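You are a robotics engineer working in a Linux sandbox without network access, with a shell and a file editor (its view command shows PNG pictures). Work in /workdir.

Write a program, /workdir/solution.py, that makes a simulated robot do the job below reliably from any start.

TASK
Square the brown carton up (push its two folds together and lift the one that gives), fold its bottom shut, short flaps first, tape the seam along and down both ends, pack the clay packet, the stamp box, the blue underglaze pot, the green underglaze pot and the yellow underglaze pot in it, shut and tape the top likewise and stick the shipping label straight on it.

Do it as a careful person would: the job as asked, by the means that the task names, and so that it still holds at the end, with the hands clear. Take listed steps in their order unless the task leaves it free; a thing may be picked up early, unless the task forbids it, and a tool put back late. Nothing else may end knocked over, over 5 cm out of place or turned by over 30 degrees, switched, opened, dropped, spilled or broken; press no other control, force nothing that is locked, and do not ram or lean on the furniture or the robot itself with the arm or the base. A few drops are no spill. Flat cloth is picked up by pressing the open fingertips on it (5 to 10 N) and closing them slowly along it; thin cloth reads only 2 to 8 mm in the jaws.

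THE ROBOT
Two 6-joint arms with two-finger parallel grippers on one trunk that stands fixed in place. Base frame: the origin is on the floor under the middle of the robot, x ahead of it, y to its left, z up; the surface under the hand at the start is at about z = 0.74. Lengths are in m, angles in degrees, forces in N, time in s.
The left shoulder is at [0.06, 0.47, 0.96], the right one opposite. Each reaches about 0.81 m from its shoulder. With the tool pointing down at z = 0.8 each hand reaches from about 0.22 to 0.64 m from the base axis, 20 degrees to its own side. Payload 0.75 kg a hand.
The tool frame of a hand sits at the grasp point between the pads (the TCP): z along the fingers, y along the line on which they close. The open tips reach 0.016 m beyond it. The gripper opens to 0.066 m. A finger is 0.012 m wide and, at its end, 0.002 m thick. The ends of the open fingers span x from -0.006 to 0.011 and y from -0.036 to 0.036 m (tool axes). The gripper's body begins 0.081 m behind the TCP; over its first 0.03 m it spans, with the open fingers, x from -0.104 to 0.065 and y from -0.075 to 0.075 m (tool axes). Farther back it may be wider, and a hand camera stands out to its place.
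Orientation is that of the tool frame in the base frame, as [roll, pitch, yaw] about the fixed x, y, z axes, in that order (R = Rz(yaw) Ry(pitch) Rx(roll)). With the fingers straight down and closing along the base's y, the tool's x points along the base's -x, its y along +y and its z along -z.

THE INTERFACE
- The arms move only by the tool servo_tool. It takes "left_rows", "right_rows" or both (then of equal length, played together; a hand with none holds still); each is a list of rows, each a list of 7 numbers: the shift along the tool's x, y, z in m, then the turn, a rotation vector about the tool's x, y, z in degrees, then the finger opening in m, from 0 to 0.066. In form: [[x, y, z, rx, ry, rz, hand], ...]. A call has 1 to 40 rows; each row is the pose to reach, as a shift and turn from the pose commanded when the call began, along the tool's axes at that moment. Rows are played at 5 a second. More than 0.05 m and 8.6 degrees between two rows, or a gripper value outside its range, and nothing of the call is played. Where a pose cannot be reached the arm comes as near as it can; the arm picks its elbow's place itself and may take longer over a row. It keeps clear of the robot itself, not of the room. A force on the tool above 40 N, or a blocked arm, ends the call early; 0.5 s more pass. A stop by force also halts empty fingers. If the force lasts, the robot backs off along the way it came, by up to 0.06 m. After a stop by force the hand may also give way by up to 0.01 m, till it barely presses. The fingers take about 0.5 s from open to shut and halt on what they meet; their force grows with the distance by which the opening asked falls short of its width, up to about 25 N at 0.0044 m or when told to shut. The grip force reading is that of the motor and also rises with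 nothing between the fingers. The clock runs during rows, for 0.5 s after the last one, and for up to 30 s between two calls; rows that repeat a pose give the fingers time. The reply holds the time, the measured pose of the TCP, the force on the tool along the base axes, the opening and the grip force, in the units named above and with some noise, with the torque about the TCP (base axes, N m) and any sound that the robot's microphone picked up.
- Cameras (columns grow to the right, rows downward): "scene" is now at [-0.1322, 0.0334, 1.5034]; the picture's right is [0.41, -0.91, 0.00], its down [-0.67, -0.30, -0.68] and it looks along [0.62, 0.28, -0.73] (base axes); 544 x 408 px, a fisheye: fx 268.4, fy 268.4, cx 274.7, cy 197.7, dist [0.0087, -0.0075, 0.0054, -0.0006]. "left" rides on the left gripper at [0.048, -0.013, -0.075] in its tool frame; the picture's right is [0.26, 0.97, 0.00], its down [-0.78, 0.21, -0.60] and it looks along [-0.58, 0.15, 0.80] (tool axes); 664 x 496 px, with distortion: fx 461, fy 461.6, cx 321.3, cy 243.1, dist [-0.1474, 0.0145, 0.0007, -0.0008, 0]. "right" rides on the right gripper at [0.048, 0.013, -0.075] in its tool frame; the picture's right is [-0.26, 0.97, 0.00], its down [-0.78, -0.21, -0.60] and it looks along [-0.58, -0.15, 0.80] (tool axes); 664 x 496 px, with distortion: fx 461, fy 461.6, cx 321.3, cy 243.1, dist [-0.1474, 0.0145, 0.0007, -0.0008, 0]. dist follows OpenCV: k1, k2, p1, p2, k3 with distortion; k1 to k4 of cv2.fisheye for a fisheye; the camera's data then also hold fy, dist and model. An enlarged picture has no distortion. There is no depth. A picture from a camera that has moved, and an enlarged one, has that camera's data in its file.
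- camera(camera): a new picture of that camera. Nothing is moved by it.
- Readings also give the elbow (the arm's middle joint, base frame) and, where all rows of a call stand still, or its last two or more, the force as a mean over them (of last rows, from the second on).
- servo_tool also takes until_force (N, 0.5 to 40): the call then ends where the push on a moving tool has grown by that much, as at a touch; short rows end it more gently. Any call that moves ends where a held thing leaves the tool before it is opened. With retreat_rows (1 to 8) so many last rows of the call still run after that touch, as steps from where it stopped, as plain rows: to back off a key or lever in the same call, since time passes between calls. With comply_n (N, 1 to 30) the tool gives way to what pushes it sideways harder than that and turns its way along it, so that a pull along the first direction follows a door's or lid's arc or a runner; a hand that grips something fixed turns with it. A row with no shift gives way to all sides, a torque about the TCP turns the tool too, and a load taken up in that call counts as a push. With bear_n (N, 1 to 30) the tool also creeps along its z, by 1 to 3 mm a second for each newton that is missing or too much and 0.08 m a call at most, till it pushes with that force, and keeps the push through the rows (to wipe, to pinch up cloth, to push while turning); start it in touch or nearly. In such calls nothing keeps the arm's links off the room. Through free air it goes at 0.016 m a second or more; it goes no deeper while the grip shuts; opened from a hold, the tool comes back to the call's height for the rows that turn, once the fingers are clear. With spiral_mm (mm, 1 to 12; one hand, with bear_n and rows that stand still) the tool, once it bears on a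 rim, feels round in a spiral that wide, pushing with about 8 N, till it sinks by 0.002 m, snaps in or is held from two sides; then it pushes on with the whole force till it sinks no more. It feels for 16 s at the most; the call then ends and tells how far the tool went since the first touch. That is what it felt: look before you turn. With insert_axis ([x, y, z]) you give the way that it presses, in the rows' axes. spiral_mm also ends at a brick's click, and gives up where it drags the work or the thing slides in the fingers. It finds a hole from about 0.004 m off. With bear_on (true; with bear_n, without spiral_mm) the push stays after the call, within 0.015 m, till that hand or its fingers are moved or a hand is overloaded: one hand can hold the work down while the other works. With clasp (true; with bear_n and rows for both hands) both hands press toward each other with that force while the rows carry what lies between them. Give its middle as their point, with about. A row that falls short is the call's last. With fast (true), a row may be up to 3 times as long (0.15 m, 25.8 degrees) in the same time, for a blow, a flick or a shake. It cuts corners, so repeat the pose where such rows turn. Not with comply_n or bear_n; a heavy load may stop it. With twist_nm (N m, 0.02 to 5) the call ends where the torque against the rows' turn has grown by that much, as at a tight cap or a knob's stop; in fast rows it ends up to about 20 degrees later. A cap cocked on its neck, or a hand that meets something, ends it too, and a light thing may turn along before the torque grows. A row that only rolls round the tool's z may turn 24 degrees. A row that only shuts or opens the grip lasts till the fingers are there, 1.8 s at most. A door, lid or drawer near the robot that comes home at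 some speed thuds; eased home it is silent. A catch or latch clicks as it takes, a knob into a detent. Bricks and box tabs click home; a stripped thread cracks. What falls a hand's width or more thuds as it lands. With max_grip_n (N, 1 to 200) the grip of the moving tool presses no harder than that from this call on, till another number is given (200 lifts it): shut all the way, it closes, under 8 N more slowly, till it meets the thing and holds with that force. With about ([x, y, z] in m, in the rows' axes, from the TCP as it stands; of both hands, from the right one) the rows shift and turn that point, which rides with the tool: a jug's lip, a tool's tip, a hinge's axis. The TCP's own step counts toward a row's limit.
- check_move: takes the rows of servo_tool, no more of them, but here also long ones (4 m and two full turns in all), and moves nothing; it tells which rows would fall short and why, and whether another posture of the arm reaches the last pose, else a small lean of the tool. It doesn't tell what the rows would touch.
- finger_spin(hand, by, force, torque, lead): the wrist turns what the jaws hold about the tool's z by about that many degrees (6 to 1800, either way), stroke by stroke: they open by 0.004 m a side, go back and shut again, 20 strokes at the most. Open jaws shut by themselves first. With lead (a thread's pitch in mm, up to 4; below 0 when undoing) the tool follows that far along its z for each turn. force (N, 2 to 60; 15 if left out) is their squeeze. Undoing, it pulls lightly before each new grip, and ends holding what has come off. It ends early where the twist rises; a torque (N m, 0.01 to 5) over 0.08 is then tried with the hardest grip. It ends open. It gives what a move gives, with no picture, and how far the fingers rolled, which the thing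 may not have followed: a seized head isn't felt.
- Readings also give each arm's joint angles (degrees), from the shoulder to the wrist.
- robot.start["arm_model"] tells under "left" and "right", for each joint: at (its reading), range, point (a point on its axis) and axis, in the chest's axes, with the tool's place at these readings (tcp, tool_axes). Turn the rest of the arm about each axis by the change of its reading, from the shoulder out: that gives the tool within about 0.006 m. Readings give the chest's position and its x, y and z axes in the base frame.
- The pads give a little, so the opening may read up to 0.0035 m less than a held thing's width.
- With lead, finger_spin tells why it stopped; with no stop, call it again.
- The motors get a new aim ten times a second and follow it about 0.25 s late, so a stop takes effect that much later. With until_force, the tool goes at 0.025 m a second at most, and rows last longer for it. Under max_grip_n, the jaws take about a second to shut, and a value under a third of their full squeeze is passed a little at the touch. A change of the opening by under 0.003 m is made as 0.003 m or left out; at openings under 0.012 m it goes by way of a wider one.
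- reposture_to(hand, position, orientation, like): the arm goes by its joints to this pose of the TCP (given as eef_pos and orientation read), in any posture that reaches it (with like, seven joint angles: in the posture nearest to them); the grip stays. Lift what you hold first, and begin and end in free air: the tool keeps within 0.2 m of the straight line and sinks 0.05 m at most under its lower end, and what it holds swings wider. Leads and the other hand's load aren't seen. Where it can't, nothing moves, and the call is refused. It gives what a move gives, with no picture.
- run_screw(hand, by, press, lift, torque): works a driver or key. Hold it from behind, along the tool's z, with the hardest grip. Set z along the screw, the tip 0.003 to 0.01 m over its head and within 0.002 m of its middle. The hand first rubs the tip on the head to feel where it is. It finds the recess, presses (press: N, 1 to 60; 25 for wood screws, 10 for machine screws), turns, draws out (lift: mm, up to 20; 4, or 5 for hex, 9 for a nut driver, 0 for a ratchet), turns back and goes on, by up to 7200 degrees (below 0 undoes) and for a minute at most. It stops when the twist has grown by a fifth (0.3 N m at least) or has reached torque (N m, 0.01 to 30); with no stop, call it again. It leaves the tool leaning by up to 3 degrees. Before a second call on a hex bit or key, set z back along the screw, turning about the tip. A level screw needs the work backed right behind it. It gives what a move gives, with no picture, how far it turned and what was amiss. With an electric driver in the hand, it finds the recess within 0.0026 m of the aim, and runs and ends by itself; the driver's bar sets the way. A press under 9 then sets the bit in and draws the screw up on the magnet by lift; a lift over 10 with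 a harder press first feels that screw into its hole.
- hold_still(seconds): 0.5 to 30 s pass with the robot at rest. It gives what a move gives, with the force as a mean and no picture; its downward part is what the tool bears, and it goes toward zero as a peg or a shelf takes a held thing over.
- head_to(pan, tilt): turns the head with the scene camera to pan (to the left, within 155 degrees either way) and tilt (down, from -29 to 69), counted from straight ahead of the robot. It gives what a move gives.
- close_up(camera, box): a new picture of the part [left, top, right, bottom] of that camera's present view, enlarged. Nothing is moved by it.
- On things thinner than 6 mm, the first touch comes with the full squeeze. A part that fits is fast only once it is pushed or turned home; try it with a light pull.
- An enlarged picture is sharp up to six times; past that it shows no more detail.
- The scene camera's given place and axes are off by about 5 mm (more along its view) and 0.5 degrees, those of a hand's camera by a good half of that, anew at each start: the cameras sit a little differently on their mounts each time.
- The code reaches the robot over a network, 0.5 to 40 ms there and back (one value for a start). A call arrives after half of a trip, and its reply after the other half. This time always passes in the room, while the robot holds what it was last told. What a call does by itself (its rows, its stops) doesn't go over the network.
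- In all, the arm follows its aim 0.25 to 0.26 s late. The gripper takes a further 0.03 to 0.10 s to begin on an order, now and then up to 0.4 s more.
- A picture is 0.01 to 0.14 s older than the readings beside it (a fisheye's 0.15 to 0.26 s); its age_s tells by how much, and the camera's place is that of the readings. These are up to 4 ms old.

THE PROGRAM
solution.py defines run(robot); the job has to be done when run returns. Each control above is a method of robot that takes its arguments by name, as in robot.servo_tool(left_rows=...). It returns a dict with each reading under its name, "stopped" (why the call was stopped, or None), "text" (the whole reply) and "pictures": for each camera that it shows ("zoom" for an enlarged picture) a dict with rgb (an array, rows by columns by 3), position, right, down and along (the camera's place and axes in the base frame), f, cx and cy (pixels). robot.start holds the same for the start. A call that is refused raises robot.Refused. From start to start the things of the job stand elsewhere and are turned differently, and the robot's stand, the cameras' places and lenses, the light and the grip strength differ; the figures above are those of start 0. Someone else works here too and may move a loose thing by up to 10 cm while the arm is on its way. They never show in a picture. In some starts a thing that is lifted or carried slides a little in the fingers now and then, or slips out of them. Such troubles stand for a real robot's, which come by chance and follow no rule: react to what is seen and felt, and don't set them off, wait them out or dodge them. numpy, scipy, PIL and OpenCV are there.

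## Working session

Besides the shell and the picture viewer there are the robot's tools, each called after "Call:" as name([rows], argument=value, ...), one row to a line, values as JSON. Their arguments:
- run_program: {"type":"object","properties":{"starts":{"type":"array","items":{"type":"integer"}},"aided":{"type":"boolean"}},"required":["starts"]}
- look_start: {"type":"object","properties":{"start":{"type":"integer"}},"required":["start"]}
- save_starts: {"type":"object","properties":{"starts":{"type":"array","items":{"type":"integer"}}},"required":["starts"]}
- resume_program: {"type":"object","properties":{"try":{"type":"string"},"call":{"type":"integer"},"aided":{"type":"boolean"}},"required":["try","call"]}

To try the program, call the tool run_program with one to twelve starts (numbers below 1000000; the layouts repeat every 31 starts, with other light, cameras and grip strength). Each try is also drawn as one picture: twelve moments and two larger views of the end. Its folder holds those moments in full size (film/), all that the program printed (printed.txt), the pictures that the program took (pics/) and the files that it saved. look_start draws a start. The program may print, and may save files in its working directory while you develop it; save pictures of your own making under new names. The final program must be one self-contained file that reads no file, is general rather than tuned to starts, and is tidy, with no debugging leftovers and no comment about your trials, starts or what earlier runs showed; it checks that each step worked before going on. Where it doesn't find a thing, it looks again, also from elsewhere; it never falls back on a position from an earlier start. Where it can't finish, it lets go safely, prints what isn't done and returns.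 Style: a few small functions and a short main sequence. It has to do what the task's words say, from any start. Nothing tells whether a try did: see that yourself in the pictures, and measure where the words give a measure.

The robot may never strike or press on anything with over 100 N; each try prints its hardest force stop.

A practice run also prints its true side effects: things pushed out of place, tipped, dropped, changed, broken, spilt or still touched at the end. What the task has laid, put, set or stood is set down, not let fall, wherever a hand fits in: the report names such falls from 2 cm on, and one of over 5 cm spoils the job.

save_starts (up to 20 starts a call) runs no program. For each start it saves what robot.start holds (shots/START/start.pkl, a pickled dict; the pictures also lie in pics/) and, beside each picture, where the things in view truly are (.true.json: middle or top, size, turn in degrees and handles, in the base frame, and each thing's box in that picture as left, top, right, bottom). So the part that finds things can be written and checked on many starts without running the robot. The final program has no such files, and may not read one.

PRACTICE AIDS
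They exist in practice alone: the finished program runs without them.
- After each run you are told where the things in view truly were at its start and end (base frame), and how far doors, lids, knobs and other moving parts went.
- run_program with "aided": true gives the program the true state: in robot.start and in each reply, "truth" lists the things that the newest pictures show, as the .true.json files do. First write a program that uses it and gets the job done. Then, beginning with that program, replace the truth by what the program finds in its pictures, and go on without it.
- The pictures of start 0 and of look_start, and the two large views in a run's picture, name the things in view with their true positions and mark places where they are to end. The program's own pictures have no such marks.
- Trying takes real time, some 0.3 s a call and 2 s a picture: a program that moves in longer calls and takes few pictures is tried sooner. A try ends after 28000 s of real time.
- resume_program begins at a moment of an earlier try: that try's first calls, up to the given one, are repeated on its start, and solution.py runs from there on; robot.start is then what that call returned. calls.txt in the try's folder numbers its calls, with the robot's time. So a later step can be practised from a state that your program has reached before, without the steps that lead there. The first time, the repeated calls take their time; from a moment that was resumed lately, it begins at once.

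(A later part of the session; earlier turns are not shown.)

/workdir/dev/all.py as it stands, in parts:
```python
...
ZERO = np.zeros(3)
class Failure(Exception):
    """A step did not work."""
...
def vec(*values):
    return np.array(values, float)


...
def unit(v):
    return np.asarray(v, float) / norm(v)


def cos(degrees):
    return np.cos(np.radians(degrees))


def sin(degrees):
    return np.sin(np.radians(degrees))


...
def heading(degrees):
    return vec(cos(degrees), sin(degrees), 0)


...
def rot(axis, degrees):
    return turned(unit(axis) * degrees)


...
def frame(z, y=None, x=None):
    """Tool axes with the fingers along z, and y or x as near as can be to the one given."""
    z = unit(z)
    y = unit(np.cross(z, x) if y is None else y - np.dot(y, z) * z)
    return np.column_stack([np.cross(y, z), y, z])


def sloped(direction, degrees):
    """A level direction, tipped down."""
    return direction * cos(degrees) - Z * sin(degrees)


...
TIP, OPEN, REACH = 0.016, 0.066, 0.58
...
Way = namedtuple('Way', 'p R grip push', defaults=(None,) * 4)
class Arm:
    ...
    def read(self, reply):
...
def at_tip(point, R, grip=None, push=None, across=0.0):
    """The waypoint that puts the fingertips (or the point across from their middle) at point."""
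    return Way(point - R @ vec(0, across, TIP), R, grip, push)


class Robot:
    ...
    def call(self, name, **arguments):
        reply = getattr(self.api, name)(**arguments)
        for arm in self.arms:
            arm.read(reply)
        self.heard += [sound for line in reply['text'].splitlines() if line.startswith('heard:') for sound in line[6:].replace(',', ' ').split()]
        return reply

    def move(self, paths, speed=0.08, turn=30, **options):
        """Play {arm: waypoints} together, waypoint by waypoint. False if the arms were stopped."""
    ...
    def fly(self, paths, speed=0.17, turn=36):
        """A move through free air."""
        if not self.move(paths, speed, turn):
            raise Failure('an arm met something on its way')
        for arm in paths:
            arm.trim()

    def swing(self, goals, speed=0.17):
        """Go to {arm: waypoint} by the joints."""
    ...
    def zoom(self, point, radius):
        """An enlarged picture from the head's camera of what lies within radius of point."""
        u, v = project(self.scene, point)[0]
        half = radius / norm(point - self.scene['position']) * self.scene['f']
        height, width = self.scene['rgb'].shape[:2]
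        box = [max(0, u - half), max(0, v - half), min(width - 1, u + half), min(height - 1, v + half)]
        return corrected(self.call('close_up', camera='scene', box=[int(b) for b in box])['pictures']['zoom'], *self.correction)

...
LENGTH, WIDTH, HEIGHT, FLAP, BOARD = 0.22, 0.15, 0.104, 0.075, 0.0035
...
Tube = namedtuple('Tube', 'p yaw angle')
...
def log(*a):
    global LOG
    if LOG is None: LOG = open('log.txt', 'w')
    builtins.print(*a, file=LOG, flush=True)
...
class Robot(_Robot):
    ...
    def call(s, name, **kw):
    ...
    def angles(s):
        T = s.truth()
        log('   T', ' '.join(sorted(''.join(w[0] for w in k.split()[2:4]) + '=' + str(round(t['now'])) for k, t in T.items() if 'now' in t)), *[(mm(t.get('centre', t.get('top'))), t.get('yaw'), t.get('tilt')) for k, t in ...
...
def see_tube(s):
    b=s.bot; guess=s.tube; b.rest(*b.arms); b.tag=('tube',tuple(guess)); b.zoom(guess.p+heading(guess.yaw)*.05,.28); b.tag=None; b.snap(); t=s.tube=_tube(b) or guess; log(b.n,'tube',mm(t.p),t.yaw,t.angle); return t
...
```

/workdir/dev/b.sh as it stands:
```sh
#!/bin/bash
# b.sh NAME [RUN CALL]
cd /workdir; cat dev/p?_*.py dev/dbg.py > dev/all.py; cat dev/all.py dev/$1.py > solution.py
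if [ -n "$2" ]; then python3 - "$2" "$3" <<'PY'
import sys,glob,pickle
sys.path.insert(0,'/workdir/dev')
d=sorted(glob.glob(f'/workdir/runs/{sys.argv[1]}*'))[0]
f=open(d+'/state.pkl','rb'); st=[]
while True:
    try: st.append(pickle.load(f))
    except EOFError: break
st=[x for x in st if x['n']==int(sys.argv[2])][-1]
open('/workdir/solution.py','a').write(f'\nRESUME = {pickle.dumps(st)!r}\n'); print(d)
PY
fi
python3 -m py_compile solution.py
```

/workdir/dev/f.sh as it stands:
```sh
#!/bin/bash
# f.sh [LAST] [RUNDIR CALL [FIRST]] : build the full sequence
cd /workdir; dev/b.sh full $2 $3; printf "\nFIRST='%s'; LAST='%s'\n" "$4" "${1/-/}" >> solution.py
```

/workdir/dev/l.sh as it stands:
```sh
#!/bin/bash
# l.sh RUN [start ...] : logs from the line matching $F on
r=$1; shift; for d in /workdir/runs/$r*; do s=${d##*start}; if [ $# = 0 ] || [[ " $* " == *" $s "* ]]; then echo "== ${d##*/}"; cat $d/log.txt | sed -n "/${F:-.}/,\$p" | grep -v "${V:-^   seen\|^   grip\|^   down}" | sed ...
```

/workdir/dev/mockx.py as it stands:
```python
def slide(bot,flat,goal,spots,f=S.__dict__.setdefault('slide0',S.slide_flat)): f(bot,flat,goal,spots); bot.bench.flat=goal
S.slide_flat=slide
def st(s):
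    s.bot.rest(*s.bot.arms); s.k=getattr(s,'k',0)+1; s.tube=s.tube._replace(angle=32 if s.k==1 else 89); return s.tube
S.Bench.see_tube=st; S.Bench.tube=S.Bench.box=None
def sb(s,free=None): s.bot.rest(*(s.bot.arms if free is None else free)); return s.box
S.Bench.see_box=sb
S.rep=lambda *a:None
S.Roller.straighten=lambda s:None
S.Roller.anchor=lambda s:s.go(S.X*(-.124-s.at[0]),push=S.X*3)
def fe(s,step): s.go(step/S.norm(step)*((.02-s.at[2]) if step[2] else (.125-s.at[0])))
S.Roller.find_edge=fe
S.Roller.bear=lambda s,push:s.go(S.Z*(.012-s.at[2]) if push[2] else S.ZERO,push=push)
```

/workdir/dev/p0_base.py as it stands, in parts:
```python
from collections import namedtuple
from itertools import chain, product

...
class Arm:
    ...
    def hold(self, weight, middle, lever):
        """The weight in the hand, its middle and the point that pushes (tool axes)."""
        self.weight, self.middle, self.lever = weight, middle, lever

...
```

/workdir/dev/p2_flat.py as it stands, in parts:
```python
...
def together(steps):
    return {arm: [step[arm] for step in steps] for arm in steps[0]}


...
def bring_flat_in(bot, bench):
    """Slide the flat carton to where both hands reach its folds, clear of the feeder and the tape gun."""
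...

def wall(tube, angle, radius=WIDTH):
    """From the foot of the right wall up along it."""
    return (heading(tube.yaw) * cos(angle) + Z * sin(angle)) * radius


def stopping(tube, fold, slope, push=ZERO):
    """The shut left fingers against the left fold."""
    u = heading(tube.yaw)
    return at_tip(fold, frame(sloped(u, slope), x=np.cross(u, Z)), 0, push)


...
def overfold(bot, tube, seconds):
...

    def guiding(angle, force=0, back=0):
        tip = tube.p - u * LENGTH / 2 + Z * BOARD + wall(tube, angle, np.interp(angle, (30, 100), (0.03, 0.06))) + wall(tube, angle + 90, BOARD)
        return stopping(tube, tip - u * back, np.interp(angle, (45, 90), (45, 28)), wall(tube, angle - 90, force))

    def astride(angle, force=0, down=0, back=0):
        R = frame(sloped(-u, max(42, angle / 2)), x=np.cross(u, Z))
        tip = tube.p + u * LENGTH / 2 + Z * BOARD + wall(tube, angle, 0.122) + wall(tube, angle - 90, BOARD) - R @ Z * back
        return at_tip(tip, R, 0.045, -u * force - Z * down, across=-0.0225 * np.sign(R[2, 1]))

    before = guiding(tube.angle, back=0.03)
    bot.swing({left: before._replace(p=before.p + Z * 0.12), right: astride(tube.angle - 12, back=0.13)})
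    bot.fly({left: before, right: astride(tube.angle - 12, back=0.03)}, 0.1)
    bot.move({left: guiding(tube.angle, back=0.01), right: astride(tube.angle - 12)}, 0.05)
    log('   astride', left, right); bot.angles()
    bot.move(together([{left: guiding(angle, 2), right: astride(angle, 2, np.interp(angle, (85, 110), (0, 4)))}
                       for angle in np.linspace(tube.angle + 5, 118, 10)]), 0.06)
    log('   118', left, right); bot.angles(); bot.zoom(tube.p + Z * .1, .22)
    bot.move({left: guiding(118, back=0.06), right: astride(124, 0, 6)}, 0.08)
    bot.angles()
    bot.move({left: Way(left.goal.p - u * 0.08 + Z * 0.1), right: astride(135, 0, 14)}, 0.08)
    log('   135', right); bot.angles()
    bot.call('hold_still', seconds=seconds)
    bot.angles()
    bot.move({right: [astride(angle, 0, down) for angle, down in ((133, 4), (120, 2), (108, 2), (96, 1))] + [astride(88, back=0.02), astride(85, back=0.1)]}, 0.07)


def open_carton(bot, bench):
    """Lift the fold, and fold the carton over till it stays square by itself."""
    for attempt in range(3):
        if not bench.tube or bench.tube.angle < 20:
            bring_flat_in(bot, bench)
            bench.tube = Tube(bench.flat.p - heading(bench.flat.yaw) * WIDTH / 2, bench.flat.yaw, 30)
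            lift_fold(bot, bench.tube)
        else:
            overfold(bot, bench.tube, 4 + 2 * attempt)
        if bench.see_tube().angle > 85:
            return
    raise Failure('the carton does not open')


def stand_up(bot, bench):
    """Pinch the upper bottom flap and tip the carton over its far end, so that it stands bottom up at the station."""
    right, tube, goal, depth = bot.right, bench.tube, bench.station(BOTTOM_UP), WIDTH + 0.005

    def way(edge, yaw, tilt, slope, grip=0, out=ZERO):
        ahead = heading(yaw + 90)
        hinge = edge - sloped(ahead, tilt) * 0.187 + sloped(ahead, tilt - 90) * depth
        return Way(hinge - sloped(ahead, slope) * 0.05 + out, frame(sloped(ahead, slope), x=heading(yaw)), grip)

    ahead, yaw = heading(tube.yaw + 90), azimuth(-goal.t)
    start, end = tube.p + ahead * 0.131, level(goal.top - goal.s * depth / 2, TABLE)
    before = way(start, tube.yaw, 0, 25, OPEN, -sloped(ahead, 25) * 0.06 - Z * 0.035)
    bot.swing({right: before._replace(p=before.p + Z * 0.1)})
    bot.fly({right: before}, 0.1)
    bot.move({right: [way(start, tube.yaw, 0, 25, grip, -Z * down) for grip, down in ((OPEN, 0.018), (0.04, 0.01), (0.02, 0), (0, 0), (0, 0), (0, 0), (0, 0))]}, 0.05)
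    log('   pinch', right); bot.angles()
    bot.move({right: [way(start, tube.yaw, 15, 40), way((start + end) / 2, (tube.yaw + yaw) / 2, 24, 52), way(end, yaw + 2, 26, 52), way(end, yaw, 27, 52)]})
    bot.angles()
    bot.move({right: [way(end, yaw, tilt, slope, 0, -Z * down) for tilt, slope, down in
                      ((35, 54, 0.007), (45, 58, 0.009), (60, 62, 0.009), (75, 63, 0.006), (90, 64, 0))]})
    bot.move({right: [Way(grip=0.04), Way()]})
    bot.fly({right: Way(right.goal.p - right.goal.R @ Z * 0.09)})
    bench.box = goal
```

Call:
resume_program(try="071_start7", call=91, aided=true)

```text
start 7: the program ran to its end; ended at 245 s after 40 calls; force stops 0; side effects: none; picture: runs/072_start7/film.png
truly, at the start (base frame, m): brown carton middle [0.389, -0.075, 0.742], turned -76.0 degrees; clay packet middle [0.453, 0.282, 0.759], turned 64.0 degrees; brown carton inside top [0.341, -0.086, 0.818], turned -76.0 degrees; stamp box middle [0.468, 0.152, 0.756], turned 127.0 degrees; blue underglaze pot middle [0.366, 0.25, 0.763], turned 90.0 degrees; green underglaze pot middle [0.338, 0.158, 0.763], turned 139.0 degrees; yellow underglaze pot middle [0.325, 0.318, 0.763], turned -26.0 degrees; shipping label middle [0.59, 0.271, 0.815], turned -68.0 degrees; brown carton left bottom flap middle [0.294, -0.061, 0.748], turned to 0.0 degrees (shut 90.0, open 0.0); brown carton left wall middle [0.381, -0.04, 0.748], turned to 2.0 degrees (shut 90.0, open 0.0); brown carton front bottom flap middle [0.298, -0.097, 0.742], turned to 0.0 degrees (shut 90.0, open 0.0); brown carton left top flap middle [0.468, -0.019, 0.748], turned to 0.0 degrees (shut 90.0, open 0.0); brown carton back wall middle [0.424, -0.22, 0.751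], turned to 178.0 degrees (shut 90.0, open 0.0); brown carton back bottom flap middle [0.333, -0.242, 0.751], turned to 0.0 degrees (shut 90.0, open 0.0); brown carton front top flap middle [0.48, -0.053, 0.742], turned to 0.0 degrees (shut 90.0, open 0.0); brown carton back top flap middle [0.515, -0.198, 0.751], turned to 0.0 degrees (shut 90.0, open 0.0)
truly, at the end (base frame, m): brown carton middle [0.364, 0.125, 0.742], turned -86.0 degrees; clay packet middle [0.272, 0.45, 0.759], turned 88.0 degrees; brown carton inside top [0.314, 0.122, 0.818], turned -86.0 degrees; stamp box middle [0.374, 0.449, 0.756], turned 88.0 degrees; blue underglaze pot middle [0.332, 0.539, 0.763], turned 89.0 degrees; green underglaze pot middle [0.394, 0.539, 0.763], turned 139.0 degrees; yellow underglaze pot middle [0.274, 0.54, 0.763], turned -26.0 degrees; shipping label middle [0.59, 0.271, 0.815], turned -68.0 degrees; middle mould piece middle [0.5, 0.578, 0.779], turned -85.0 degrees; red tape gun middle [0.489, -0.423, 0.769], turned 1.0 degrees; middle mould piece middle [0.435, 0.663, 0.779], turned -98.0 degrees; pressure block middle [0.545, 0.665, 0.775], turned -86.0 degrees; red wedge middle [0.425, 0.786, 0.797], turned -90.0 degrees
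truly, parts that move: brown carton left bottom flap turns from 90 (shut) to 0 (open) degrees: 0 at the start, 0 to 0.4 on the way, 0.1 at the end; brown carton left wall turns from 90 (shut) to 0 (open) degrees: 2 at the start, 2 to 76.3 on the way, 4.1 at the end; brown carton front bottom flap turns from 90 (shut) to 0 (open) degrees: 0 at the start, 0 to 0.2 on the way, 0.2 at the end; brown carton left top flap turns from 90 (shut) to 0 (open) degrees: 0 at the start, 0 to 0 on the way, -0 at the end; brown carton back wall turns from 90 (shut) to 0 (open) degrees: 178 at the start, 103.7 to 178 on the way, 175.9 at the end; brown carton back bottom flap turns from 90 (shut) to 0 (open) degrees: 0 at the start, 0 to 0.5 on the way, 0.4 at the end; brown carton front top flap turns from 90 (shut) to 0 (open) degrees: 0 at the start, 0 to 0.5 on the way, 0.3 at the end; brown carton back top flap turns from 90 (shut) to 0 (open) degrees: 0 at the start, 0 to 0 on the way, 0 at the end
```

```bash
cd /workdir; N=14 V=xxx W=170 dev/l.sh 072 | sed 's/ [a-z][bt]=-\?[01]\b//g'; python3 dev/m.py 072 2 600 0-10 zoom
```

```text
== 072_start7
## open 91
   astride L p369,107,772 e1,1,0 r0,0,0 f-3,3,3 w0 | R p391,-226,801 e0,-1,0 r0,0,0 f-3,-2,2 w44 |
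   T bw=155 lw=25 ('375,4,742', -86.0, 0) ('325,0,818', -86.0, None)
   118 L p367,152,806 e3,-2,4 r-1,0,0 f1,0,4 w0 | R p380,-48,879 e2,-2,1 r0,0,0 f-4,-10,6 w47 |
   T bw=178 lw=2 ('369,128,790', -87.0, 26) ('318,159,859', -87.0, None)
   T bw=178 lw=2 rw=2 ('372,146,790', -87.0, 26) ('321,177,859', -87.0, None)
   135 R p383,-14,858 e7,-1,2 r1,0,-2 f0,-8,15 w62 |
   T bw=178 lw=2 rw=2 ('377,174,781', -88.0, 21) ('327,200,853', -88.0, None)
   T bw=178 lw=2 rw=2 ('377,175,781', -88.0, 21) ('327,201,853', -88.0, None)
   ! 100 open_carton>overfold stopped in row 10 (right hand): the held thing left the tool
100 R p378,-67,874 e0,0,0 r0,0,0 f-1,-2,0 w44 |
105 tube 375,-1,740 -86.0 28.099999999999994
   astride L p369,106,771 e1,1,-1 r0,0,1 f-4,2,2 w0 | R p391,-226,802 e0,0,0 r0,0,0 f-4,-2,3 w44 |
   T bw=176 lw=4 ('364,126,742', -86.0, 0) ('314,123,818', -86.0, None)Traceback (most recent call last):
  File "/workdir/dev/m.py", line 22, in <module>
    H=max(i.shape[0] for i in ims)
ValueError: max() iterable argument is empty
```

View /workdir/tmp/m.png

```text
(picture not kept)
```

```bash
cd /workdir; python3 - <<'E'
s=open('dev/p2_flat.py').read()
a=s.index("    def guiding"); b=s.index("def open_carton")
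s=s[:a]+'''    def guiding(angle, force=0, back=0):
        """Against the foot of the left wall, and up it as it comes to overhang."""
        share = np.clip((angle - 80) / 24, 0, 1)
        tip = tube.p - u * (LENGTH / 2 + BOARD + back) + Z * BOARD + wall(tube, angle, 0.06 * share)
        return stopping(tube, tip, 46 - 18 * share, u * force - Z * 2 * (share == 0))

    def astride(angle, force=0, down=0, back=0):
        """The lower fingertip on the right wall; the upper one comes down on the top once the wall is upright."""
        R = frame(sloped(-u, np.interp(angle, (80, 135), (42, 60))), x=np.cross(u, Z))
        tip = tube.p + u * LENGTH / 2 + Z * BOARD + wall(tube, angle, np.interp(angle, (65, 90), (0.122, 0.107))) + wall(tube, angle - 90, BOARD)
        return at_tip(tip - R @ Z * back, R, OPEN, -u * force - Z * down, across=-OPEN / 2 * np.sign(R[2, 1]))

    before = guiding(0, back=0.025)._replace(push=ZERO)
    bot.swing({left: before._replace(p=before.p + Z * 0.12), right: astride(tube.angle - 12, back=0.13)})
    bot.fly({left: before._replace(p=before.p + Z * 0.02), right: astride(tube.angle - 12, back=0.03)}, 0.1)
    bot.move({left: [guiding(0, back=0.02), guiding(0, 1)], right: astride(tube.angle - 12)}, 0.04)
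    log('   astride', left, right); bot.angles()
    for part in (np.linspace(tube.angle, 60, 4), (70, 80), (88, 96), (104, 111, 118)):
        bot.move(together([{left: guiding(angle, 2), right: astride(angle, 2, np.interp(angle, (75, 95), (0, 5)))} for angle in part]), 0.06)
        log('  ', part[-1], left, right); bot.angles()
    bot.zoom(tube.p + Z * .1, .22)
    bot.move({left: guiding(118, back=0.06), right: astride(124, 0, 6)}, 0.08)
    bot.angles()
    bot.move({left: Way(left.goal.p - u * 0.08 + Z * 0.1), right: astride(135, 0, 14)}, 0.08)
    log('   135', right); bot.angles()
    bot.call('hold_still', seconds=seconds)
    bot.angles()
    bot.move({right: [astride(angle, 0, down) for angle, down in ((133, 4), (120, 2), (108, 2), (96, 1))] + [astride(88, back=0.02), astride(85, back=0.1)]}, 0.07)


'''+s[b:]
s=s.replace("for attempt in range(3):","for attempt in range(2 - bool(bench.tube)):")
open('dev/p2_flat.py','w').write(s)
E
dev/f.sh tape 071_start7 91 open; python3 dev/mock.py 7
```

```text
/workdir/runs/071_start7
7 25s FAILURE the carton does not open [('main', 1512), ('open_carton', 801)]
```

Call:
resume_program(try="071_start7", call=91, aided=true)

```text
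start 7: the program ran to its end; ended at 182 s after 16 calls; force stops 0; side effects: none; picture: runs/073_start7/film.png
truly, at the start (base frame, m): brown carton middle [0.389, -0.075, 0.742], turned -76.0 degrees; clay packet middle [0.453, 0.282, 0.759], turned 64.0 degrees; brown carton inside top [0.341, -0.086, 0.818], turned -76.0 degrees; stamp box middle [0.468, 0.152, 0.756], turned 127.0 degrees; blue underglaze pot middle [0.366, 0.25, 0.763], turned 90.0 degrees; green underglaze pot middle [0.338, 0.158, 0.763], turned 139.0 degrees; yellow underglaze pot middle [0.325, 0.318, 0.763], turned -26.0 degrees; shipping label middle [0.59, 0.271, 0.815], turned -68.0 degrees; brown carton left bottom flap middle [0.294, -0.061, 0.748], turned to 0.0 degrees (shut 90.0, open 0.0); brown carton left wall middle [0.381, -0.04, 0.748], turned to 2.0 degrees (shut 90.0, open 0.0); brown carton front bottom flap middle [0.298, -0.097, 0.742], turned to 0.0 degrees (shut 90.0, open 0.0); brown carton left top flap middle [0.468, -0.019, 0.748], turned to 0.0 degrees (shut 90.0, open 0.0); brown carton back wall middle [0.424, -0.22, 0.751], turned to 178.0 degrees (shut 90.0, open 0.0); brown carton back bottom flap middle [0.333, -0.242, 0.751], turned to 0.0 degrees (shut 90.0, open 0.0); brown carton front top flap middle [0.48, -0.053, 0.742], turned to 0.0 degrees (shut 90.0, open 0.0); brown carton back top flap middle [0.515, -0.198, 0.751], turned to 0.0 degrees (shut 90.0, open 0.0)
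truly, at the end (base frame, m): brown carton middle [0.332, 0.199, 0.742], turned -83.0 degrees; clay packet middle [0.272, 0.45, 0.759], turned 88.0 degrees; brown carton inside top [0.282, 0.193, 0.818], turned -83.0 degrees; stamp box middle [0.374, 0.449, 0.756], turned 88.0 degrees; blue underglaze pot middle [0.332, 0.539, 0.763], turned 89.0 degrees; green underglaze pot middle [0.394, 0.539, 0.763], turned 139.0 degrees; yellow underglaze pot middle [0.274, 0.54, 0.763], turned -26.0 degrees; shipping label middle [0.59, 0.271, 0.815], turned -68.0 degrees; middle mould piece middle [0.5, 0.578, 0.779], turned -85.0 degrees; red tape gun middle [0.489, -0.423, 0.769], turned 1.0 degrees; middle mould piece middle [0.435, 0.663, 0.779], turned -98.0 degrees; brown carton left wall middle [0.327, 0.238, 0.767], turned to 16.8 degrees (shut 90.0, open 0.0); brown carton left top flap middle [0.416, 0.249, 0.768], turned to -0.6 degrees (shut 90.0, open 0.0); brown carton left bottom flap middle [0.238, 0.227, 0.767], turned to 0.5 degrees (shut 90.0, open 0.0); pressure block middle [0.545, 0.665, 0.775], turned -86.0 degrees; red wedge middle [0.425, 0.786, 0.797], turned -90.0 degrees
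truly, parts that move: brown carton left bottom flap turns from 90 (shut) to 0 (open) degrees: 0 at the start, 0 to 0.5 on the way, 0.5 at the end; brown carton left wall turns from 90 (shut) to 0 (open) degrees: 2 at the start, 2 to 55.9 on the way, 16.8 at the end; brown carton front bottom flap turns from 90 (shut) to 0 (open) degrees: 0 at the start, 0 to 0.5 on the way, 0.5 at the end; brown carton left top flap turns from 90 (shut) to 0 (open) degrees: 0 at the start, -0.7 to 0 on the way, -0.6 at the end; brown carton back wall turns from 90 (shut) to 0 (open) degrees: 178 at the start, 124.1 to 178 on the way, 163.2 at the end; brown carton back bottom flap turns from 90 (shut) to 0 (open) degrees: 0 at the start, 0 to 0.5 on the way, 0.5 at the end; brown carton front top flap turns from 90 (shut) to 0 (open) degrees: 0 at the start, 0 to 0.9 on the way, 0.9 at the end; brown carton back top flap turns from 90 (shut) to 0 (open) degrees: 0 at the start, 0 to 0.1 on the way, 0.1 at the end
```

```bash
cd /workdir; N=70 V=xxx W=170 dev/l.sh 073 | sed 's/ [a-z][bt]=-\?[01]\b//g'
```

```text
== 073_start7
## open 91
   astride L p365,125,753 e-1,1,-2 r0,0,0 f-3,3,3 w0 | R p392,-219,809 e1,0,0 r0,0,0 f-3,-2,2 w66 |
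   T bw=153 lw=27 rw=27 ('326,-6,818', -86.0, None)
   60.0 L p366,124,753 e-1,1,-2 r0,0,0 f-3,6,4 w0 | R p385,-165,880 e-1,0,-3 r0,0,0 f0,-2,-3 w66 |
   T bw=134 lw=46 rw=46 ('324,3,831', -87.0, None)
   80 L p366,125,753 e0,1,-2 r0,0,0 f-4,8,7 w0 | R p399,-143,889 e16,-19,0 r-1,-1,-2 f-5,-18,8 w66 |
   T bw=127 lw=53 rw=53 ('331,5,837', -83.0, None)
   96 L p365,154,762 e-1,24,-31 r4,2,2 f3,13,-19 w0 | R p415,-119,886 e33,-29,2 r0,-1,-5 f0,-19,11 w66 |
   T bw=124 lw=56 rw=56 ('341,26,841', -82.0, None)
   ! 98 open_carton>overfold stopped in row 5 (right hand): the arm was blocked
98 L p360,172,773 e0,0,0 r0,0,0 f0,2,0 w0 | R p434,-108,884 e0,0,0 r0,0,0 f4,1,0 w66 |
   118 L p360,172,773 e0,0,0 r0,0,0 f0,2,0 w0 | R p434,-108,884 e0,0,0 r0,0,0 f4,1,0 w66 |
   T bw=124 lw=56 rw=56 ('350,37,848', -79.0, None)
   T bw=126 lw=54 rw=54 ('377,98,767', -81.0, 10) ('341,84,850', -81.0, None)
   ! 101 open_carton>overfold heard: thud
   135 R p363,-26,830 e-13,-9,-22 r-2,2,1 f-5,-4,1 w66 |
   T bw=163 lw=17 rw=17 ('332,199,742', -83.0, 0) ('282,193,818', -83.0, None)
   T bw=163 lw=17 rw=17 ('332,199,742', -83.0, 0) ('282,193,818', -83.0, None)
107 tube 332,199,740 -83.0 16.8
FAILURE the carton does not open [('main', 1512), ('open_carton', 801)]
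```

```bash
cd /workdir; python3 - <<'E'
s=open('dev/p2_flat.py').read()
a=s.index("def wall("); b=s.index("def stand_up")
s=s[:a]+'''class Folds:
    """The poses of both hands on the lying carton: the left one stops the left fold, the right one takes the right fold round."""

    def __init__(self, bot, tube):
        self.left, self.right, self.u = bot.left, bot.right, heading(tube.yaw)
        self.stop, self.foot = tube.p - self.u * 0.113 + Z * 0.002, tube.p + self.u * LENGTH / 2 + Z * BOARD

    def wall(self, angle, radius=WIDTH):
        return (self.u * cos(angle) + Z * sin(angle)) * radius

    def stopping(self, angle, push):
        """The shut fingers at the foot of the left wall; they climb it as it comes to overhang."""
        tip = self.stop + self.wall(angle, np.interp(angle, (84, 106), (0, 0.06)))
        slope = np.interp(angle, (11, 43, 80, 106), (65, 58, 46, 28))
        return at_tip(tip, frame(sloped(self.u, slope), x=np.cross(self.u, Z)), 0, push)

    def lifting(self, angle, push, roll):
        """The open fingers side by side on the fold; rolled by 90, astride it."""
        R = frame(sloped(-self.u, np.interp(angle, (60, 88, 135), (54, 44, 67))), x=-Z)
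        depth = sin(roll) * (0.025 * cos(angle / 2) - BOARD) / sin(angle / 2)
        return at_tip(self.foot + self.wall(angle) + R @ vec(0.006 * cos(roll), 0, depth), R @ rot(Z, roll), 0.05, push)

    def ways(self, angle, force=0, down=0, roll=0, out=0, up=0):
        along = unit(self.u * LENGTH + self.wall(angle))
        ways = {self.left: self.stopping(angle, (along * force - Z * max(down, force / 8)) * (1, 1, angle < 86)),
                self.right: self.lifting(angle, -along * force - Z * down, roll)}
        return {arm: way._replace(p=way.p - self.u * out * arm.sign + Z * up) for arm, way in ways.items()}

    def felt(self, direction):
        """Take over from the hands where the folds are in that direction."""
        missed = [direction * ((arm.p - way.p) @ direction) for arm, way in self.ways(2).items()]
        self.stop, self.foot = self.stop + missed[0], self.foot + missed[1]


def lift_fold(bot, folds):
    """Push the folds together, with the fingertips on the table, and lift the right one."""
    bot.swing(folds.ways(2, out=0.03, up=0.12))
    bot.fly(folds.ways(2, out=0.025, up=0.025), 0.1)
    bot.move(folds.ways(2, 0, 4, out=0.025, up=-0.003), 0.04)
    log('   down', *bot.arms)
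    folds.felt(Z)
    bot.move(folds.ways(2, 9, 3), 0.04)
    folds.felt(folds.u)
    bot.move(folds.ways(2, 19, 3), 0.04)
    log('   push', *bot.arms); bot.angles()
    bot.move(together([folds.ways(*pose) for pose in ((7, 19), (13, 17), (25, 11), (45, 7), (62, 5), (78, 4))]), 0.05)
    log('   78', *bot.arms); bot.angles()
    bot.move(together([folds.ways(80 + roll / 20, 4, 0, roll) for roll in (15, 30, 50, 70, 90)]), 0.05)
    log('   rolled', *bot.arms); bot.angles()


def overfold(bot, folds, seconds):
    """Press the carton over as far as it goes, so that it springs back to square."""
    left, right = bot.arms
    for part in ((90, 95, 100), (106, 112, 118)):
        bot.move(together([folds.ways(angle, 3, 3, 90) for angle in part]), 0.05)
        log('  ', part[-1], left, right); bot.angles()
    bot.zoom(folds.foot + Z * .1, .22)
    bot.move({left: folds.ways(118, out=0.06)[left], right: folds.lifting(124, -Z * 6, 90)}, 0.08)
    bot.angles()
    bot.move({left: folds.ways(118, out=0.14, up=0.1)[left], right: folds.lifting(135, -Z * 14, 90)}, 0.08)
    log('   135', right); bot.angles()
    bot.call('hold_still', seconds=seconds)
    bot.angles()
    bot.move({right: [folds.lifting(angle, -Z * down, 90) for angle, down in ((133, 4), (120, 2), (108, 2), (96, 1))]
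              + [folds.ways(90, roll=90, out=gap, up=gap)[right] for gap in (0.015, 0.08)]}, 0.07)


def open_carton(bot, bench):
    """Lift the fold, and fold the carton over till it stays square by itself."""
    for attempt in range(1):
        bring_flat_in(bot, bench)
        bench.tube = Tube(bench.flat.p - heading(bench.flat.yaw) * WIDTH / 2, bench.flat.yaw, 88)
        folds = Folds(bot, bench.tube)
        lift_fold(bot, folds)
        overfold(bot, folds, 5)
        if bench.see_tube().angle > 82:
            return
    raise Failure('the carton does not open')


'''+s[b:]
open('dev/p2_flat.py','w').write(s)
E
sed -i 's/angle=32 if s.k==1 else 89/angle=89/' dev/mockx.py
dev/f.sh tape 071_start7 77 open; python3 dev/mock.py 7
```

```text
/workdir/runs/071_start7
7 191s
```

Call:
resume_program(try="071_start7", call=77, aided=true)

```text
start 7: the program ran to its end; ended at 167 s after 19 calls; force stops 1, the hardest at 40 N; side effects: none; picture: runs/074_start7/film.png
truly, at the start (base frame, m): brown carton middle [0.389, -0.075, 0.742], turned -76.0 degrees; clay packet middle [0.453, 0.282, 0.759], turned 64.0 degrees; brown carton inside top [0.341, -0.086, 0.818], turned -76.0 degrees; stamp box middle [0.468, 0.152, 0.756], turned 127.0 degrees; blue underglaze pot middle [0.366, 0.25, 0.763], turned 90.0 degrees; green underglaze pot middle [0.338, 0.158, 0.763], turned 139.0 degrees; yellow underglaze pot middle [0.325, 0.318, 0.763], turned -26.0 degrees; shipping label middle [0.59, 0.271, 0.815], turned -68.0 degrees; brown carton left bottom flap middle [0.294, -0.061, 0.748], turned to 0.0 degrees (shut 90.0, open 0.0); brown carton left wall middle [0.381, -0.04, 0.748], turned to 2.0 degrees (shut 90.0, open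 0.0); brown carton front bottom flap middle [0.298, -0.097, 0.742], turned to 0.0 degrees (shut 90.0, open 0.0); brown carton left top flap middle [0.468, -0.019, 0.748], turned to 0.0 degrees (shut 90.0, open 0.0); brown carton back wall middle [0.424, -0.22, 0.751], turned to 178.0 degrees (shut 90.0, open 0.0); brown carton back bottom flap middle [0.333, -0.242, 0.751], turned to 0.0 degrees (shut 90.0, open 0.0); brown carton front top flap middle [0.48, -0.053, 0.742], turned to 0.0 degrees (shut 90.0, open 0.0); brown carton back top flap middle [0.515, -0.198, 0.751], turned to 0.0 degrees (shut 90.0, open 0.0)
truly, at the end (base frame, m): brown carton middle [0.39, 0.104, 0.742], turned -86.0 degrees; clay packet middle [0.272, 0.45, 0.759], turned 88.0 degrees; stamp box middle [0.374, 0.449, 0.756], turned 88.0 degrees; blue underglaze pot middle [0.332, 0.539, 0.763], turned 89.0 degrees; green underglaze pot middle [0.394, 0.539, 0.763], turned 139.0 degrees; yellow underglaze pot middle [0.274, 0.54, 0.763], turned -26.0 degrees; shipping label middle [0.59, 0.271, 0.815], turned -68.0 degrees; middle mould piece middle [0.5, 0.578, 0.779], turned -85.0 degrees; red tape gun middle [0.489, -0.423, 0.769], turned 1.0 degrees; middle mould piece middle [0.435, 0.663, 0.779], turned -98.0 degrees; brown carton left bottom flap middle [0.293, 0.191, 0.817], turned to 0.2 degrees (shut 90.0, open 0.0); brown carton left wall middle [0.383, 0.198, 0.817], turned to 76.3 degrees (shut 90.0, open 0.0); brown carton left top flap middle [0.472, 0.205, 0.817], turned to -0.1 degrees (shut 90.0, open 0.0); pressure block middle [0.545, 0.665, 0.775], turned -86.0 degrees; red wedge middle [0.425, 0.786, 0.797], turned -90.0 degrees
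truly, parts that move: brown carton left bottom flap turns from 90 (shut) to 0 (open) degrees: 0 at the start, 0 to 0.4 on the way, 0.2 at the end; brown carton left wall turns from 90 (shut) to 0 (open) degrees: 2 at the start, 2 to 135 on the way, 76.3 at the end; brown carton front bottom flap turns from 90 (shut) to 0 (open) degrees: 0 at the start, 0 to 0.4 on the way, 0.3 at the end; brown carton left top flap turns from 90 (shut) to 0 (open) degrees: 0 at the start, -0.1 to 0 on the way, -0.1 at the end; brown carton back wall turns from 90 (shut) to 0 (open) degrees: 178 at the start, 45 to 178 on the way, 103.7 at the end; brown carton back bottom flap turns from 90 (shut) to 0 (open) degrees: 0 at the start, 0 to 0.5 on the way, 0.5 at the end; brown carton front top flap turns from 90 (shut) to 0 (open) degrees: 0 at the start, 0 to 1.1 on the way, 1.1 at the end; brown carton back top flap turns from 90 (shut) to 0 (open) degrees: 0 at the start, 0 to 0.1 on the way, 0.1 at the end
```

```bash
cd /workdir; N=90 V=xxx W=170 dev/l.sh 074 | sed 's/ [a-z][bt]=-\?[01]\b//g'
```

```text
== 074_start7
## open 77
78 flat 5,-9,0 -87
   down L p366,139,758 e-1,1,4 r0,0,0 f-9,12,23 w0 | R p391,-305,756 e0,0,0 r0,0,1 f-6,-4,10 w49 |
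   ! 82 open_carton>lift_fold stopped in row 4 (right hand): the force on the tool passed its limit at 40 N 
82 L p368,112,758 e0,0,0 r0,0,0 f3,-2,0 w0 | R p395,-288,756 e0,0,0 r0,0,0 f0,1,0 w50 |
   push L p361,106,759 e-8,-6,1 r0,0,-1 f-4,17,2 w0 | R p389,-286,756 e-1,2,0 r0,0,0 f5,-14,0 w50 |
   T bw=178 lw=2 ('372,-12,742', -86.0, 0) ('323,-15,819', -86.0, None)
   78 L p369,116,759 e1,0,4 r0,-1,0 f0,3,2 w0 | R p389,-175,899 e5,-4,4 r0,-1,-1 f-2,-6,6 w50 |
   T bw=103 lw=77 ('377,-12,745', -87.0, 2) ('328,-18,822', -87.0, None)
   rolled L p374,118,761 e6,1,5 r0,-1,1 f1,4,2 w0 | R p383,-139,885 e1,-4,-1 r0,0,0 f-3,-8,4 w49 |
   T bw=80 lw=100 ('390,-11,747', -84.0, 3) ('341,-21,824', -84.0, None)
   100 L p365,125,795 e-2,-1,0 r0,0,0 f4,-3,-5 w0 | R p379,-102,884 e-1,-4,-5 r-1,0,0 f-3,-5,3 w50 |
   T bw=61 lw=119 ('386,-3,764', -82.0, 12) ('340,-25,839', -82.0, None)
   118 L p371,152,806 e5,4,2 r0,0,1 f2,3,0 w0 | R p379,-64,875 e1,-7,-3 r-1,0,0 f-5,-11,8 w50 |
   T bw=45 lw=135 ('393,-3,767', -84.0, 14) ('346,-26,842', -84.0, None)
   T bw=62 lw=118 rw=118 ('394,36,752', -83.0, 5) ('344,37,829', -83.0, None)
   135 R p372,-39,827 e-4,-17,-29 r-4,2,0 f-4,-6,0 w50 |
   T bw=85 lw=95 rw=95 ('390,97,742', -85.0, 0) ('341,93,818', -85.0, None)
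   T bw=85 lw=95 rw=95 ('390,98,742', -85.0, 0) ('341,94,818', -85.0, None)
96 tube 390,104,740 -86.0 76.3
FAILURE the carton does not open [('main', 1498), ('open_carton', 787)]
```

```bash
cd /workdir
python3 - <<'E'
s=open('dev/p2_flat.py').read()
a=s.index("class Folds"); b=s.index("def stand_up")
s=s[:a]+'''class Folds:
    """The poses of both hands on the lying carton: the left one stops the left fold, the right one takes the right fold round."""

    def __init__(self, bot, tube):
        self.left, self.right, self.u = bot.left, bot.right, heading(tube.yaw)
        self.stop, self.foot = tube.p - self.u * 0.113 + Z * 0.002, tube.p + self.u * LENGTH / 2 + Z * BOARD

    def wall(self, angle, radius=WIDTH):
        return (self.u * cos(angle) + Z * sin(angle)) * radius

    def side_by_side(self, angle, push):
        R = frame(sloped(-self.u, 54), x=-Z)
        return at_tip(self.foot + self.wall(angle) + R @ X * 0.006, R, 0.05, push)

    def astride(self, angle, push):
        """The fold in the jaws, which open as it does."""
        slope, opening = np.interp(angle, (84, 100, 135), (42, 56, 68)), np.interp(angle, (42, 60, 88, 100), (0.022, 0.034, 0.054, OPEN))
        R, steep = frame(sloped(-self.u, slope), x=np.cross(self.u, Z)), max(angle, slope)
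        depth = opening * cos(slope) / sin(steep) - BOARD / np.tan(np.radians(steep / 2))
        tip = self.foot + self.wall(angle) - self.wall(steep, depth) + self.wall(steep - 90, BOARD)
        return at_tip(tip, R, opening, push, across=-opening / 2 * np.sign(R[2, 1]))

    def ways(self, hold, angle, force=0, down=0, out=0, up=0):
        along = unit(self.u * LENGTH + self.wall(angle))
        R = frame(sloped(self.u, np.interp(angle, (11, 43, 85), (65, 58, 43))), x=np.cross(self.u, Z))
        ways = {self.left: at_tip(self.stop, R, 0, self.u * force - Z * min(3, max(down, force / 6))), self.right: hold(angle, -along * force - Z * down)}
        return {arm: way._replace(p=way.p - self.u * out * arm.sign + Z * up) for arm, way in ways.items()}

    def felt(self, direction):
        """Take over from the hands where the flat carton's folds are in that direction."""
        missed = [direction * ((arm.p - way.p) @ direction) for arm, way in self.ways(self.side_by_side, 2).items()]
        self.stop, self.foot = self.stop + missed[0], self.foot + missed[1]


def lift_fold(bot, folds):
    """Push the folds together, with the fingertips on the table, and lift the right one."""
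    ways = partial(folds.ways, folds.side_by_side)
    bot.swing(ways(2, out=0.03, up=0.12))
    bot.fly(ways(2, out=0.025, up=0.025), 0.1)
    bot.move(ways(2, 0, 3, out=0.025, up=-0.002), 0.04)
    log('   down', *bot.arms)
    folds.felt(Z)
    bot.move(ways(2, 7, 2), 0.04)
    folds.felt(folds.u)
    bot.move(ways(2, 18, 2), 0.04)
    log('   push', *bot.arms); bot.angles()
    bot.move(together([ways(*pose) for pose in ((7, 18), (13, 16), (25, 11), (45, 7), (62, 5), (82, 4))]), 0.05)
    log('   82', *bot.arms); bot.angles()
    bot.call('hold_still', seconds=2)
    bot.fly(together([ways(60, out=0.04, up=0.01), ways(60, out=0.07, up=0.13)]), 0.1)


def overfold(bot, folds, start, seconds):
    """Take the lifted fold and press the carton over as far as it goes, so that it springs back to square."""
    left, right = bot.arms
    ways = partial(folds.ways, folds.astride)

    def wide(pose):
        return {left: pose[left], right: pose[right]._replace(grip=OPEN)}

    bot.swing(wide(ways(start, out=0.04, up=0.13)))
    bot.fly(wide(ways(start, out=0.035, up=0.02)), 0.1)
    bot.move(together([{left: ways(start, out=0.015)[left], right: wide(ways(start))[right]}] + [ways(start, force) for force in (0, 1, 2, 3)]), 0.04)
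    log('   astride', left, right); bot.angles()
    for part in (np.linspace(start, 60, 4), (70, 80), (88, 96)):
        bot.move(together([ways(angle, 4, np.interp(angle, (84, 96), (0, 7))) for angle in part]), 0.05)
        log('  ', part[-1], left, right); bot.angles()
    bot.zoom(folds.foot + Z * .1, .22)
    bot.move({left: ways(96, out=0.05)[left], right: folds.astride(99, -folds.u * 2 - Z * 9)}, 0.08)
    bot.angles()
    bot.move({left: ways(96, out=0.15, up=0.1)[left], right: [folds.astride(angle, -folds.u * 2 - Z * down) for angle, down in ((101, 8), (110, 5), (122, 3), (135, 3))]}, 0.08)
    bot.angles()
    bot.move({right: Way(push=-Z * 14)})
    log('   135', right); bot.angles()
    bot.call('hold_still', seconds=seconds)
    bot.angles()
    bot.move({right: [folds.astride(angle, -Z * down) for angle, down in ((133, 3), (120, 2), (108, 2), (98, 1))]
              + [wide(ways(98, out=0.02 + gap, up=gap))[right] for gap in (0.015, 0.08)]}, 0.07)


def open_carton(bot, bench):
    """Lift the fold, and fold the carton over till it stays square by itself."""
    for attempt in range(2):
        if not bench.tube or bench.tube.angle < 18:
            bring_flat_in(bot, bench)
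            bench.tube = Tube(bench.flat.p - heading(bench.flat.yaw) * WIDTH / 2, bench.flat.yaw, 32)
            lift_fold(bot, Folds(bot, bench.tube))
        else:
            overfold(bot, Folds(bot, bench.tube), bench.tube.angle, 5)
        if bench.see_tube().angle > 82:
            return
    raise Failure('the carton does not open')


'''+s[b:]
open('dev/p2_flat.py','w').write(s)
s=open('dev/p0_base.py').read()
s=s.replace("from itertools","from functools import partial\nfrom itertools",1)
open('dev/p0_base.py','w').write(s)
E
sed -i 's/angle=89/angle=32 if s.k==1 else 89/' dev/mockx.py
dev/f.sh tape 071_start7 77 open; python3 dev/mock.py 7
```

```text
/workdir/runs/071_start7
7 213s
```

Call:
resume_program(try="071_start7", call=77, aided=true)

```text
start 7: the program ran to its end; ended at 200 s after 36 calls; force stops 0; side effects: none; picture: runs/075_start7/film.png
truly, at the start (base frame, m): brown carton middle [0.389, -0.075, 0.742], turned -76.0 degrees; clay packet middle [0.453, 0.282, 0.759], turned 64.0 degrees; brown carton inside top [0.341, -0.086, 0.818], turned -76.0 degrees; stamp box middle [0.468, 0.152, 0.756], turned 127.0 degrees; blue underglaze pot middle [0.366, 0.25, 0.763], turned 90.0 degrees; green underglaze pot middle [0.338, 0.158, 0.763], turned 139.0 degrees; yellow underglaze pot middle [0.325, 0.318, 0.763], turned -26.0 degrees; shipping label middle [0.59, 0.271, 0.815], turned -68.0 degrees; brown carton left bottom flap middle [0.294, -0.061, 0.748], turned to 0.0 degrees (shut 90.0, open 0.0); brown carton left wall middle [0.381, -0.04, 0.748], turned to 2.0 degrees (shut 90.0, open 0.0); brown carton front bottom flap middle [0.298, -0.097, 0.742], turned to 0.0 degrees (shut 90.0, open 0.0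); brown carton left top flap middle [0.468, -0.019, 0.748], turned to 0.0 degrees (shut 90.0, open 0.0); brown carton back wall middle [0.424, -0.22, 0.751], turned to 178.0 degrees (shut 90.0, open 0.0); brown carton back bottom flap middle [0.333, -0.242, 0.751], turned to 0.0 degrees (shut 90.0, open 0.0); brown carton front top flap middle [0.48, -0.053, 0.742], turned to 0.0 degrees (shut 90.0, open 0.0); brown carton back top flap middle [0.515, -0.198, 0.751], turned to 0.0 degrees (shut 90.0, open 0.0)
truly, at the end (base frame, m): brown carton middle [0.375, 0.007, 0.742], turned -88.0 degrees; clay packet middle [0.272, 0.45, 0.759], turned 88.0 degrees; brown carton inside top [0.326, 0.005, 0.818], turned -88.0 degrees; stamp box middle [0.374, 0.449, 0.756], turned 88.0 degrees; blue underglaze pot middle [0.332, 0.539, 0.763], turned 89.0 degrees; green underglaze pot middle [0.394, 0.539, 0.763], turned 139.0 degrees; yellow underglaze pot middle [0.274, 0.54, 0.763], turned -26.0 degrees; shipping label middle [0.59, 0.271, 0.815], turned -68.0 degrees; middle mould piece middle [0.5, 0.578, 0.779], turned -85.0 degrees; red tape gun middle [0.489, -0.423, 0.769], turned 1.0 degrees; middle mould piece middle [0.435, 0.663, 0.779], turned -98.0 degrees; brown carton right bottom flap middle [0.292, -0.17, 0.783], turned to -0.0 degrees (shut 90.0, open 0.0); brown carton back bottom flap middle [0.286, -0.122, 0.827], turned to 0.4 degrees (shut 90.0, open 0.0); brown carton right wall middle [0.382, -0.167, 0.783], turned to 32.9 degrees (shut 90.0, open 0.0); pressure block middle [0.545, 0.665, 0.775], turned -86.0 degrees; brown carton back wall middle [0.38, -0.118, 0.827], turned to 147.1 degrees (shut 90.0, open 0.0)
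truly, parts that move: brown carton left bottom flap turns from 90 (shut) to 0 (open) degrees: 0 at the start, 0 to 0.4 on the way, 0.3 at the end; brown carton left wall turns from 90 (shut) to 0 (open) degrees: 2 at the start, 2 to 83.4 on the way, 32.9 at the end; brown carton front bottom flap turns from 90 (shut) to 0 (open) degrees: 0 at the start, 0 to 0.1 on the way, 0.1 at the end; brown carton left top flap turns from 90 (shut) to 0 (open) degrees: 0 at the start, 0 to 0 on the way, 0 at the end; brown carton back wall turns from 90 (shut) to 0 (open) degrees: 178 at the start, 96.6 to 178 on the way, 147.1 at the end; brown carton back bottom flap turns from 90 (shut) to 0 (open) degrees: 0 at the start, 0 to 0.5 on the way, 0.4 at the end; brown carton front top flap turns from 90 (shut) to 0 (open) degrees: 0 at the start, 0 to 0.3 on the way, 0.3 at the end; brown carton back top flap turns from 90 (shut) to 0 (open) degrees: 0 at the start, 0 to 0 on the way, 0 at the end
```

```bash
cd /workdir; N=100 V=xxx W=170 dev/l.sh 075 | sed 's/ [a-z][bt]=-\?[01]\b//g'
```

```text
== 075_start7
## open 77
   astride L p381,112,758 e5,1,2 r0,0,1 f-2,6,6 w0 | R p386,-242,825 e0,4,0 r0,0,1 f-2,-1,2 w22 |
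   T bw=178 lw=2 rw=2 ('377,-10,742', -89.0, 0) ('328,-11,818', -89.0, None)
   60.0 L p373,105,756 e-4,-7,1 r0,0,-1 f1,-1,1 w0 | R p379,-183,872 e-5,4,-3 r0,1,1 f0,-1,-4 w34 |
   T bw=178 lw=2 rw=2 ('375,-21,742', -87.0, 0) ('325,-23,818', -87.0, None)
   80 L p373,107,755 e-3,-7,2 r0,0,-1 f0,-1,1 w0 | R p378,-137,885 e-5,3,-3 r0,0,1 f-3,-3,1 w48 |
   T bw=178 lw=2 rw=2 ('375,-21,742', -87.0, 0) ('325,-24,818', -87.0, None)
   96 L p372,108,753 e-4,-6,0 r0,0,-1 f0,0,4 w0 | R p371,-98,875 e-11,-1,-15 r-1,2,1 f-3,-4,1 w62 |
   T bw=178 lw=2 rw=2 ('375,-21,742', -87.0, 0) ('325,-24,818', -87.0, None)
   T bw=178 lw=2 rw=2 ('375,-21,742', -87.0, 0) ('325,-24,818', -87.0, None)
   T bw=178 lw=2 ('375,-21,742', -87.0, 0) ('325,-24,818', -87.0, None)
   135 R p372,-23,830 e-8,-7,-25 r-3,2,0 f0,1,2 w66 |
   T bw=178 lw=2 ('375,-21,742', -87.0, 0) ('325,-24,818', -87.0, None)
   T bw=178 lw=2 ('375,-21,742', -87.0, 0) ('325,-24,818', -87.0, None)
93 tube 375,-21,740 -87.0 2.0
94 flat 6,-28,0 -87
101 flat 5,-5,0 -89
   down L p376,143,758 e-1,0,3 r0,0,-1 f-6,8,15 w0 | R p381,-301,756 e0,0,0 r0,0,0 f-4,-3,8 w50 |
   push L p374,115,758 e-3,-1,1 r0,0,-1 f-6,23,6 w0 | R p385,-278,756 e4,0,0 r0,0,0 f-1,-17,5 w50 |
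   T bw=178 lw=2 rw=2 ('375,-2,742', -89.0, 0) ('326,-3,818', -89.0, None)
   82 L p377,122,753 e0,1,-1 r0,0,0 f0,5,2 w0 | R p384,-148,905 e4,0,6 r1,-1,0 f-3,-6,8 w50 |
   T bw=97 lw=83 rw=83 ('379,-6,743', -88.0, 1) ('329,-9,820', -88.0, None)
113 tube 375,7,740 -88.0 32.9
FAILURE the carton does not open [('main', 1512), ('open_carton', 801)]
```

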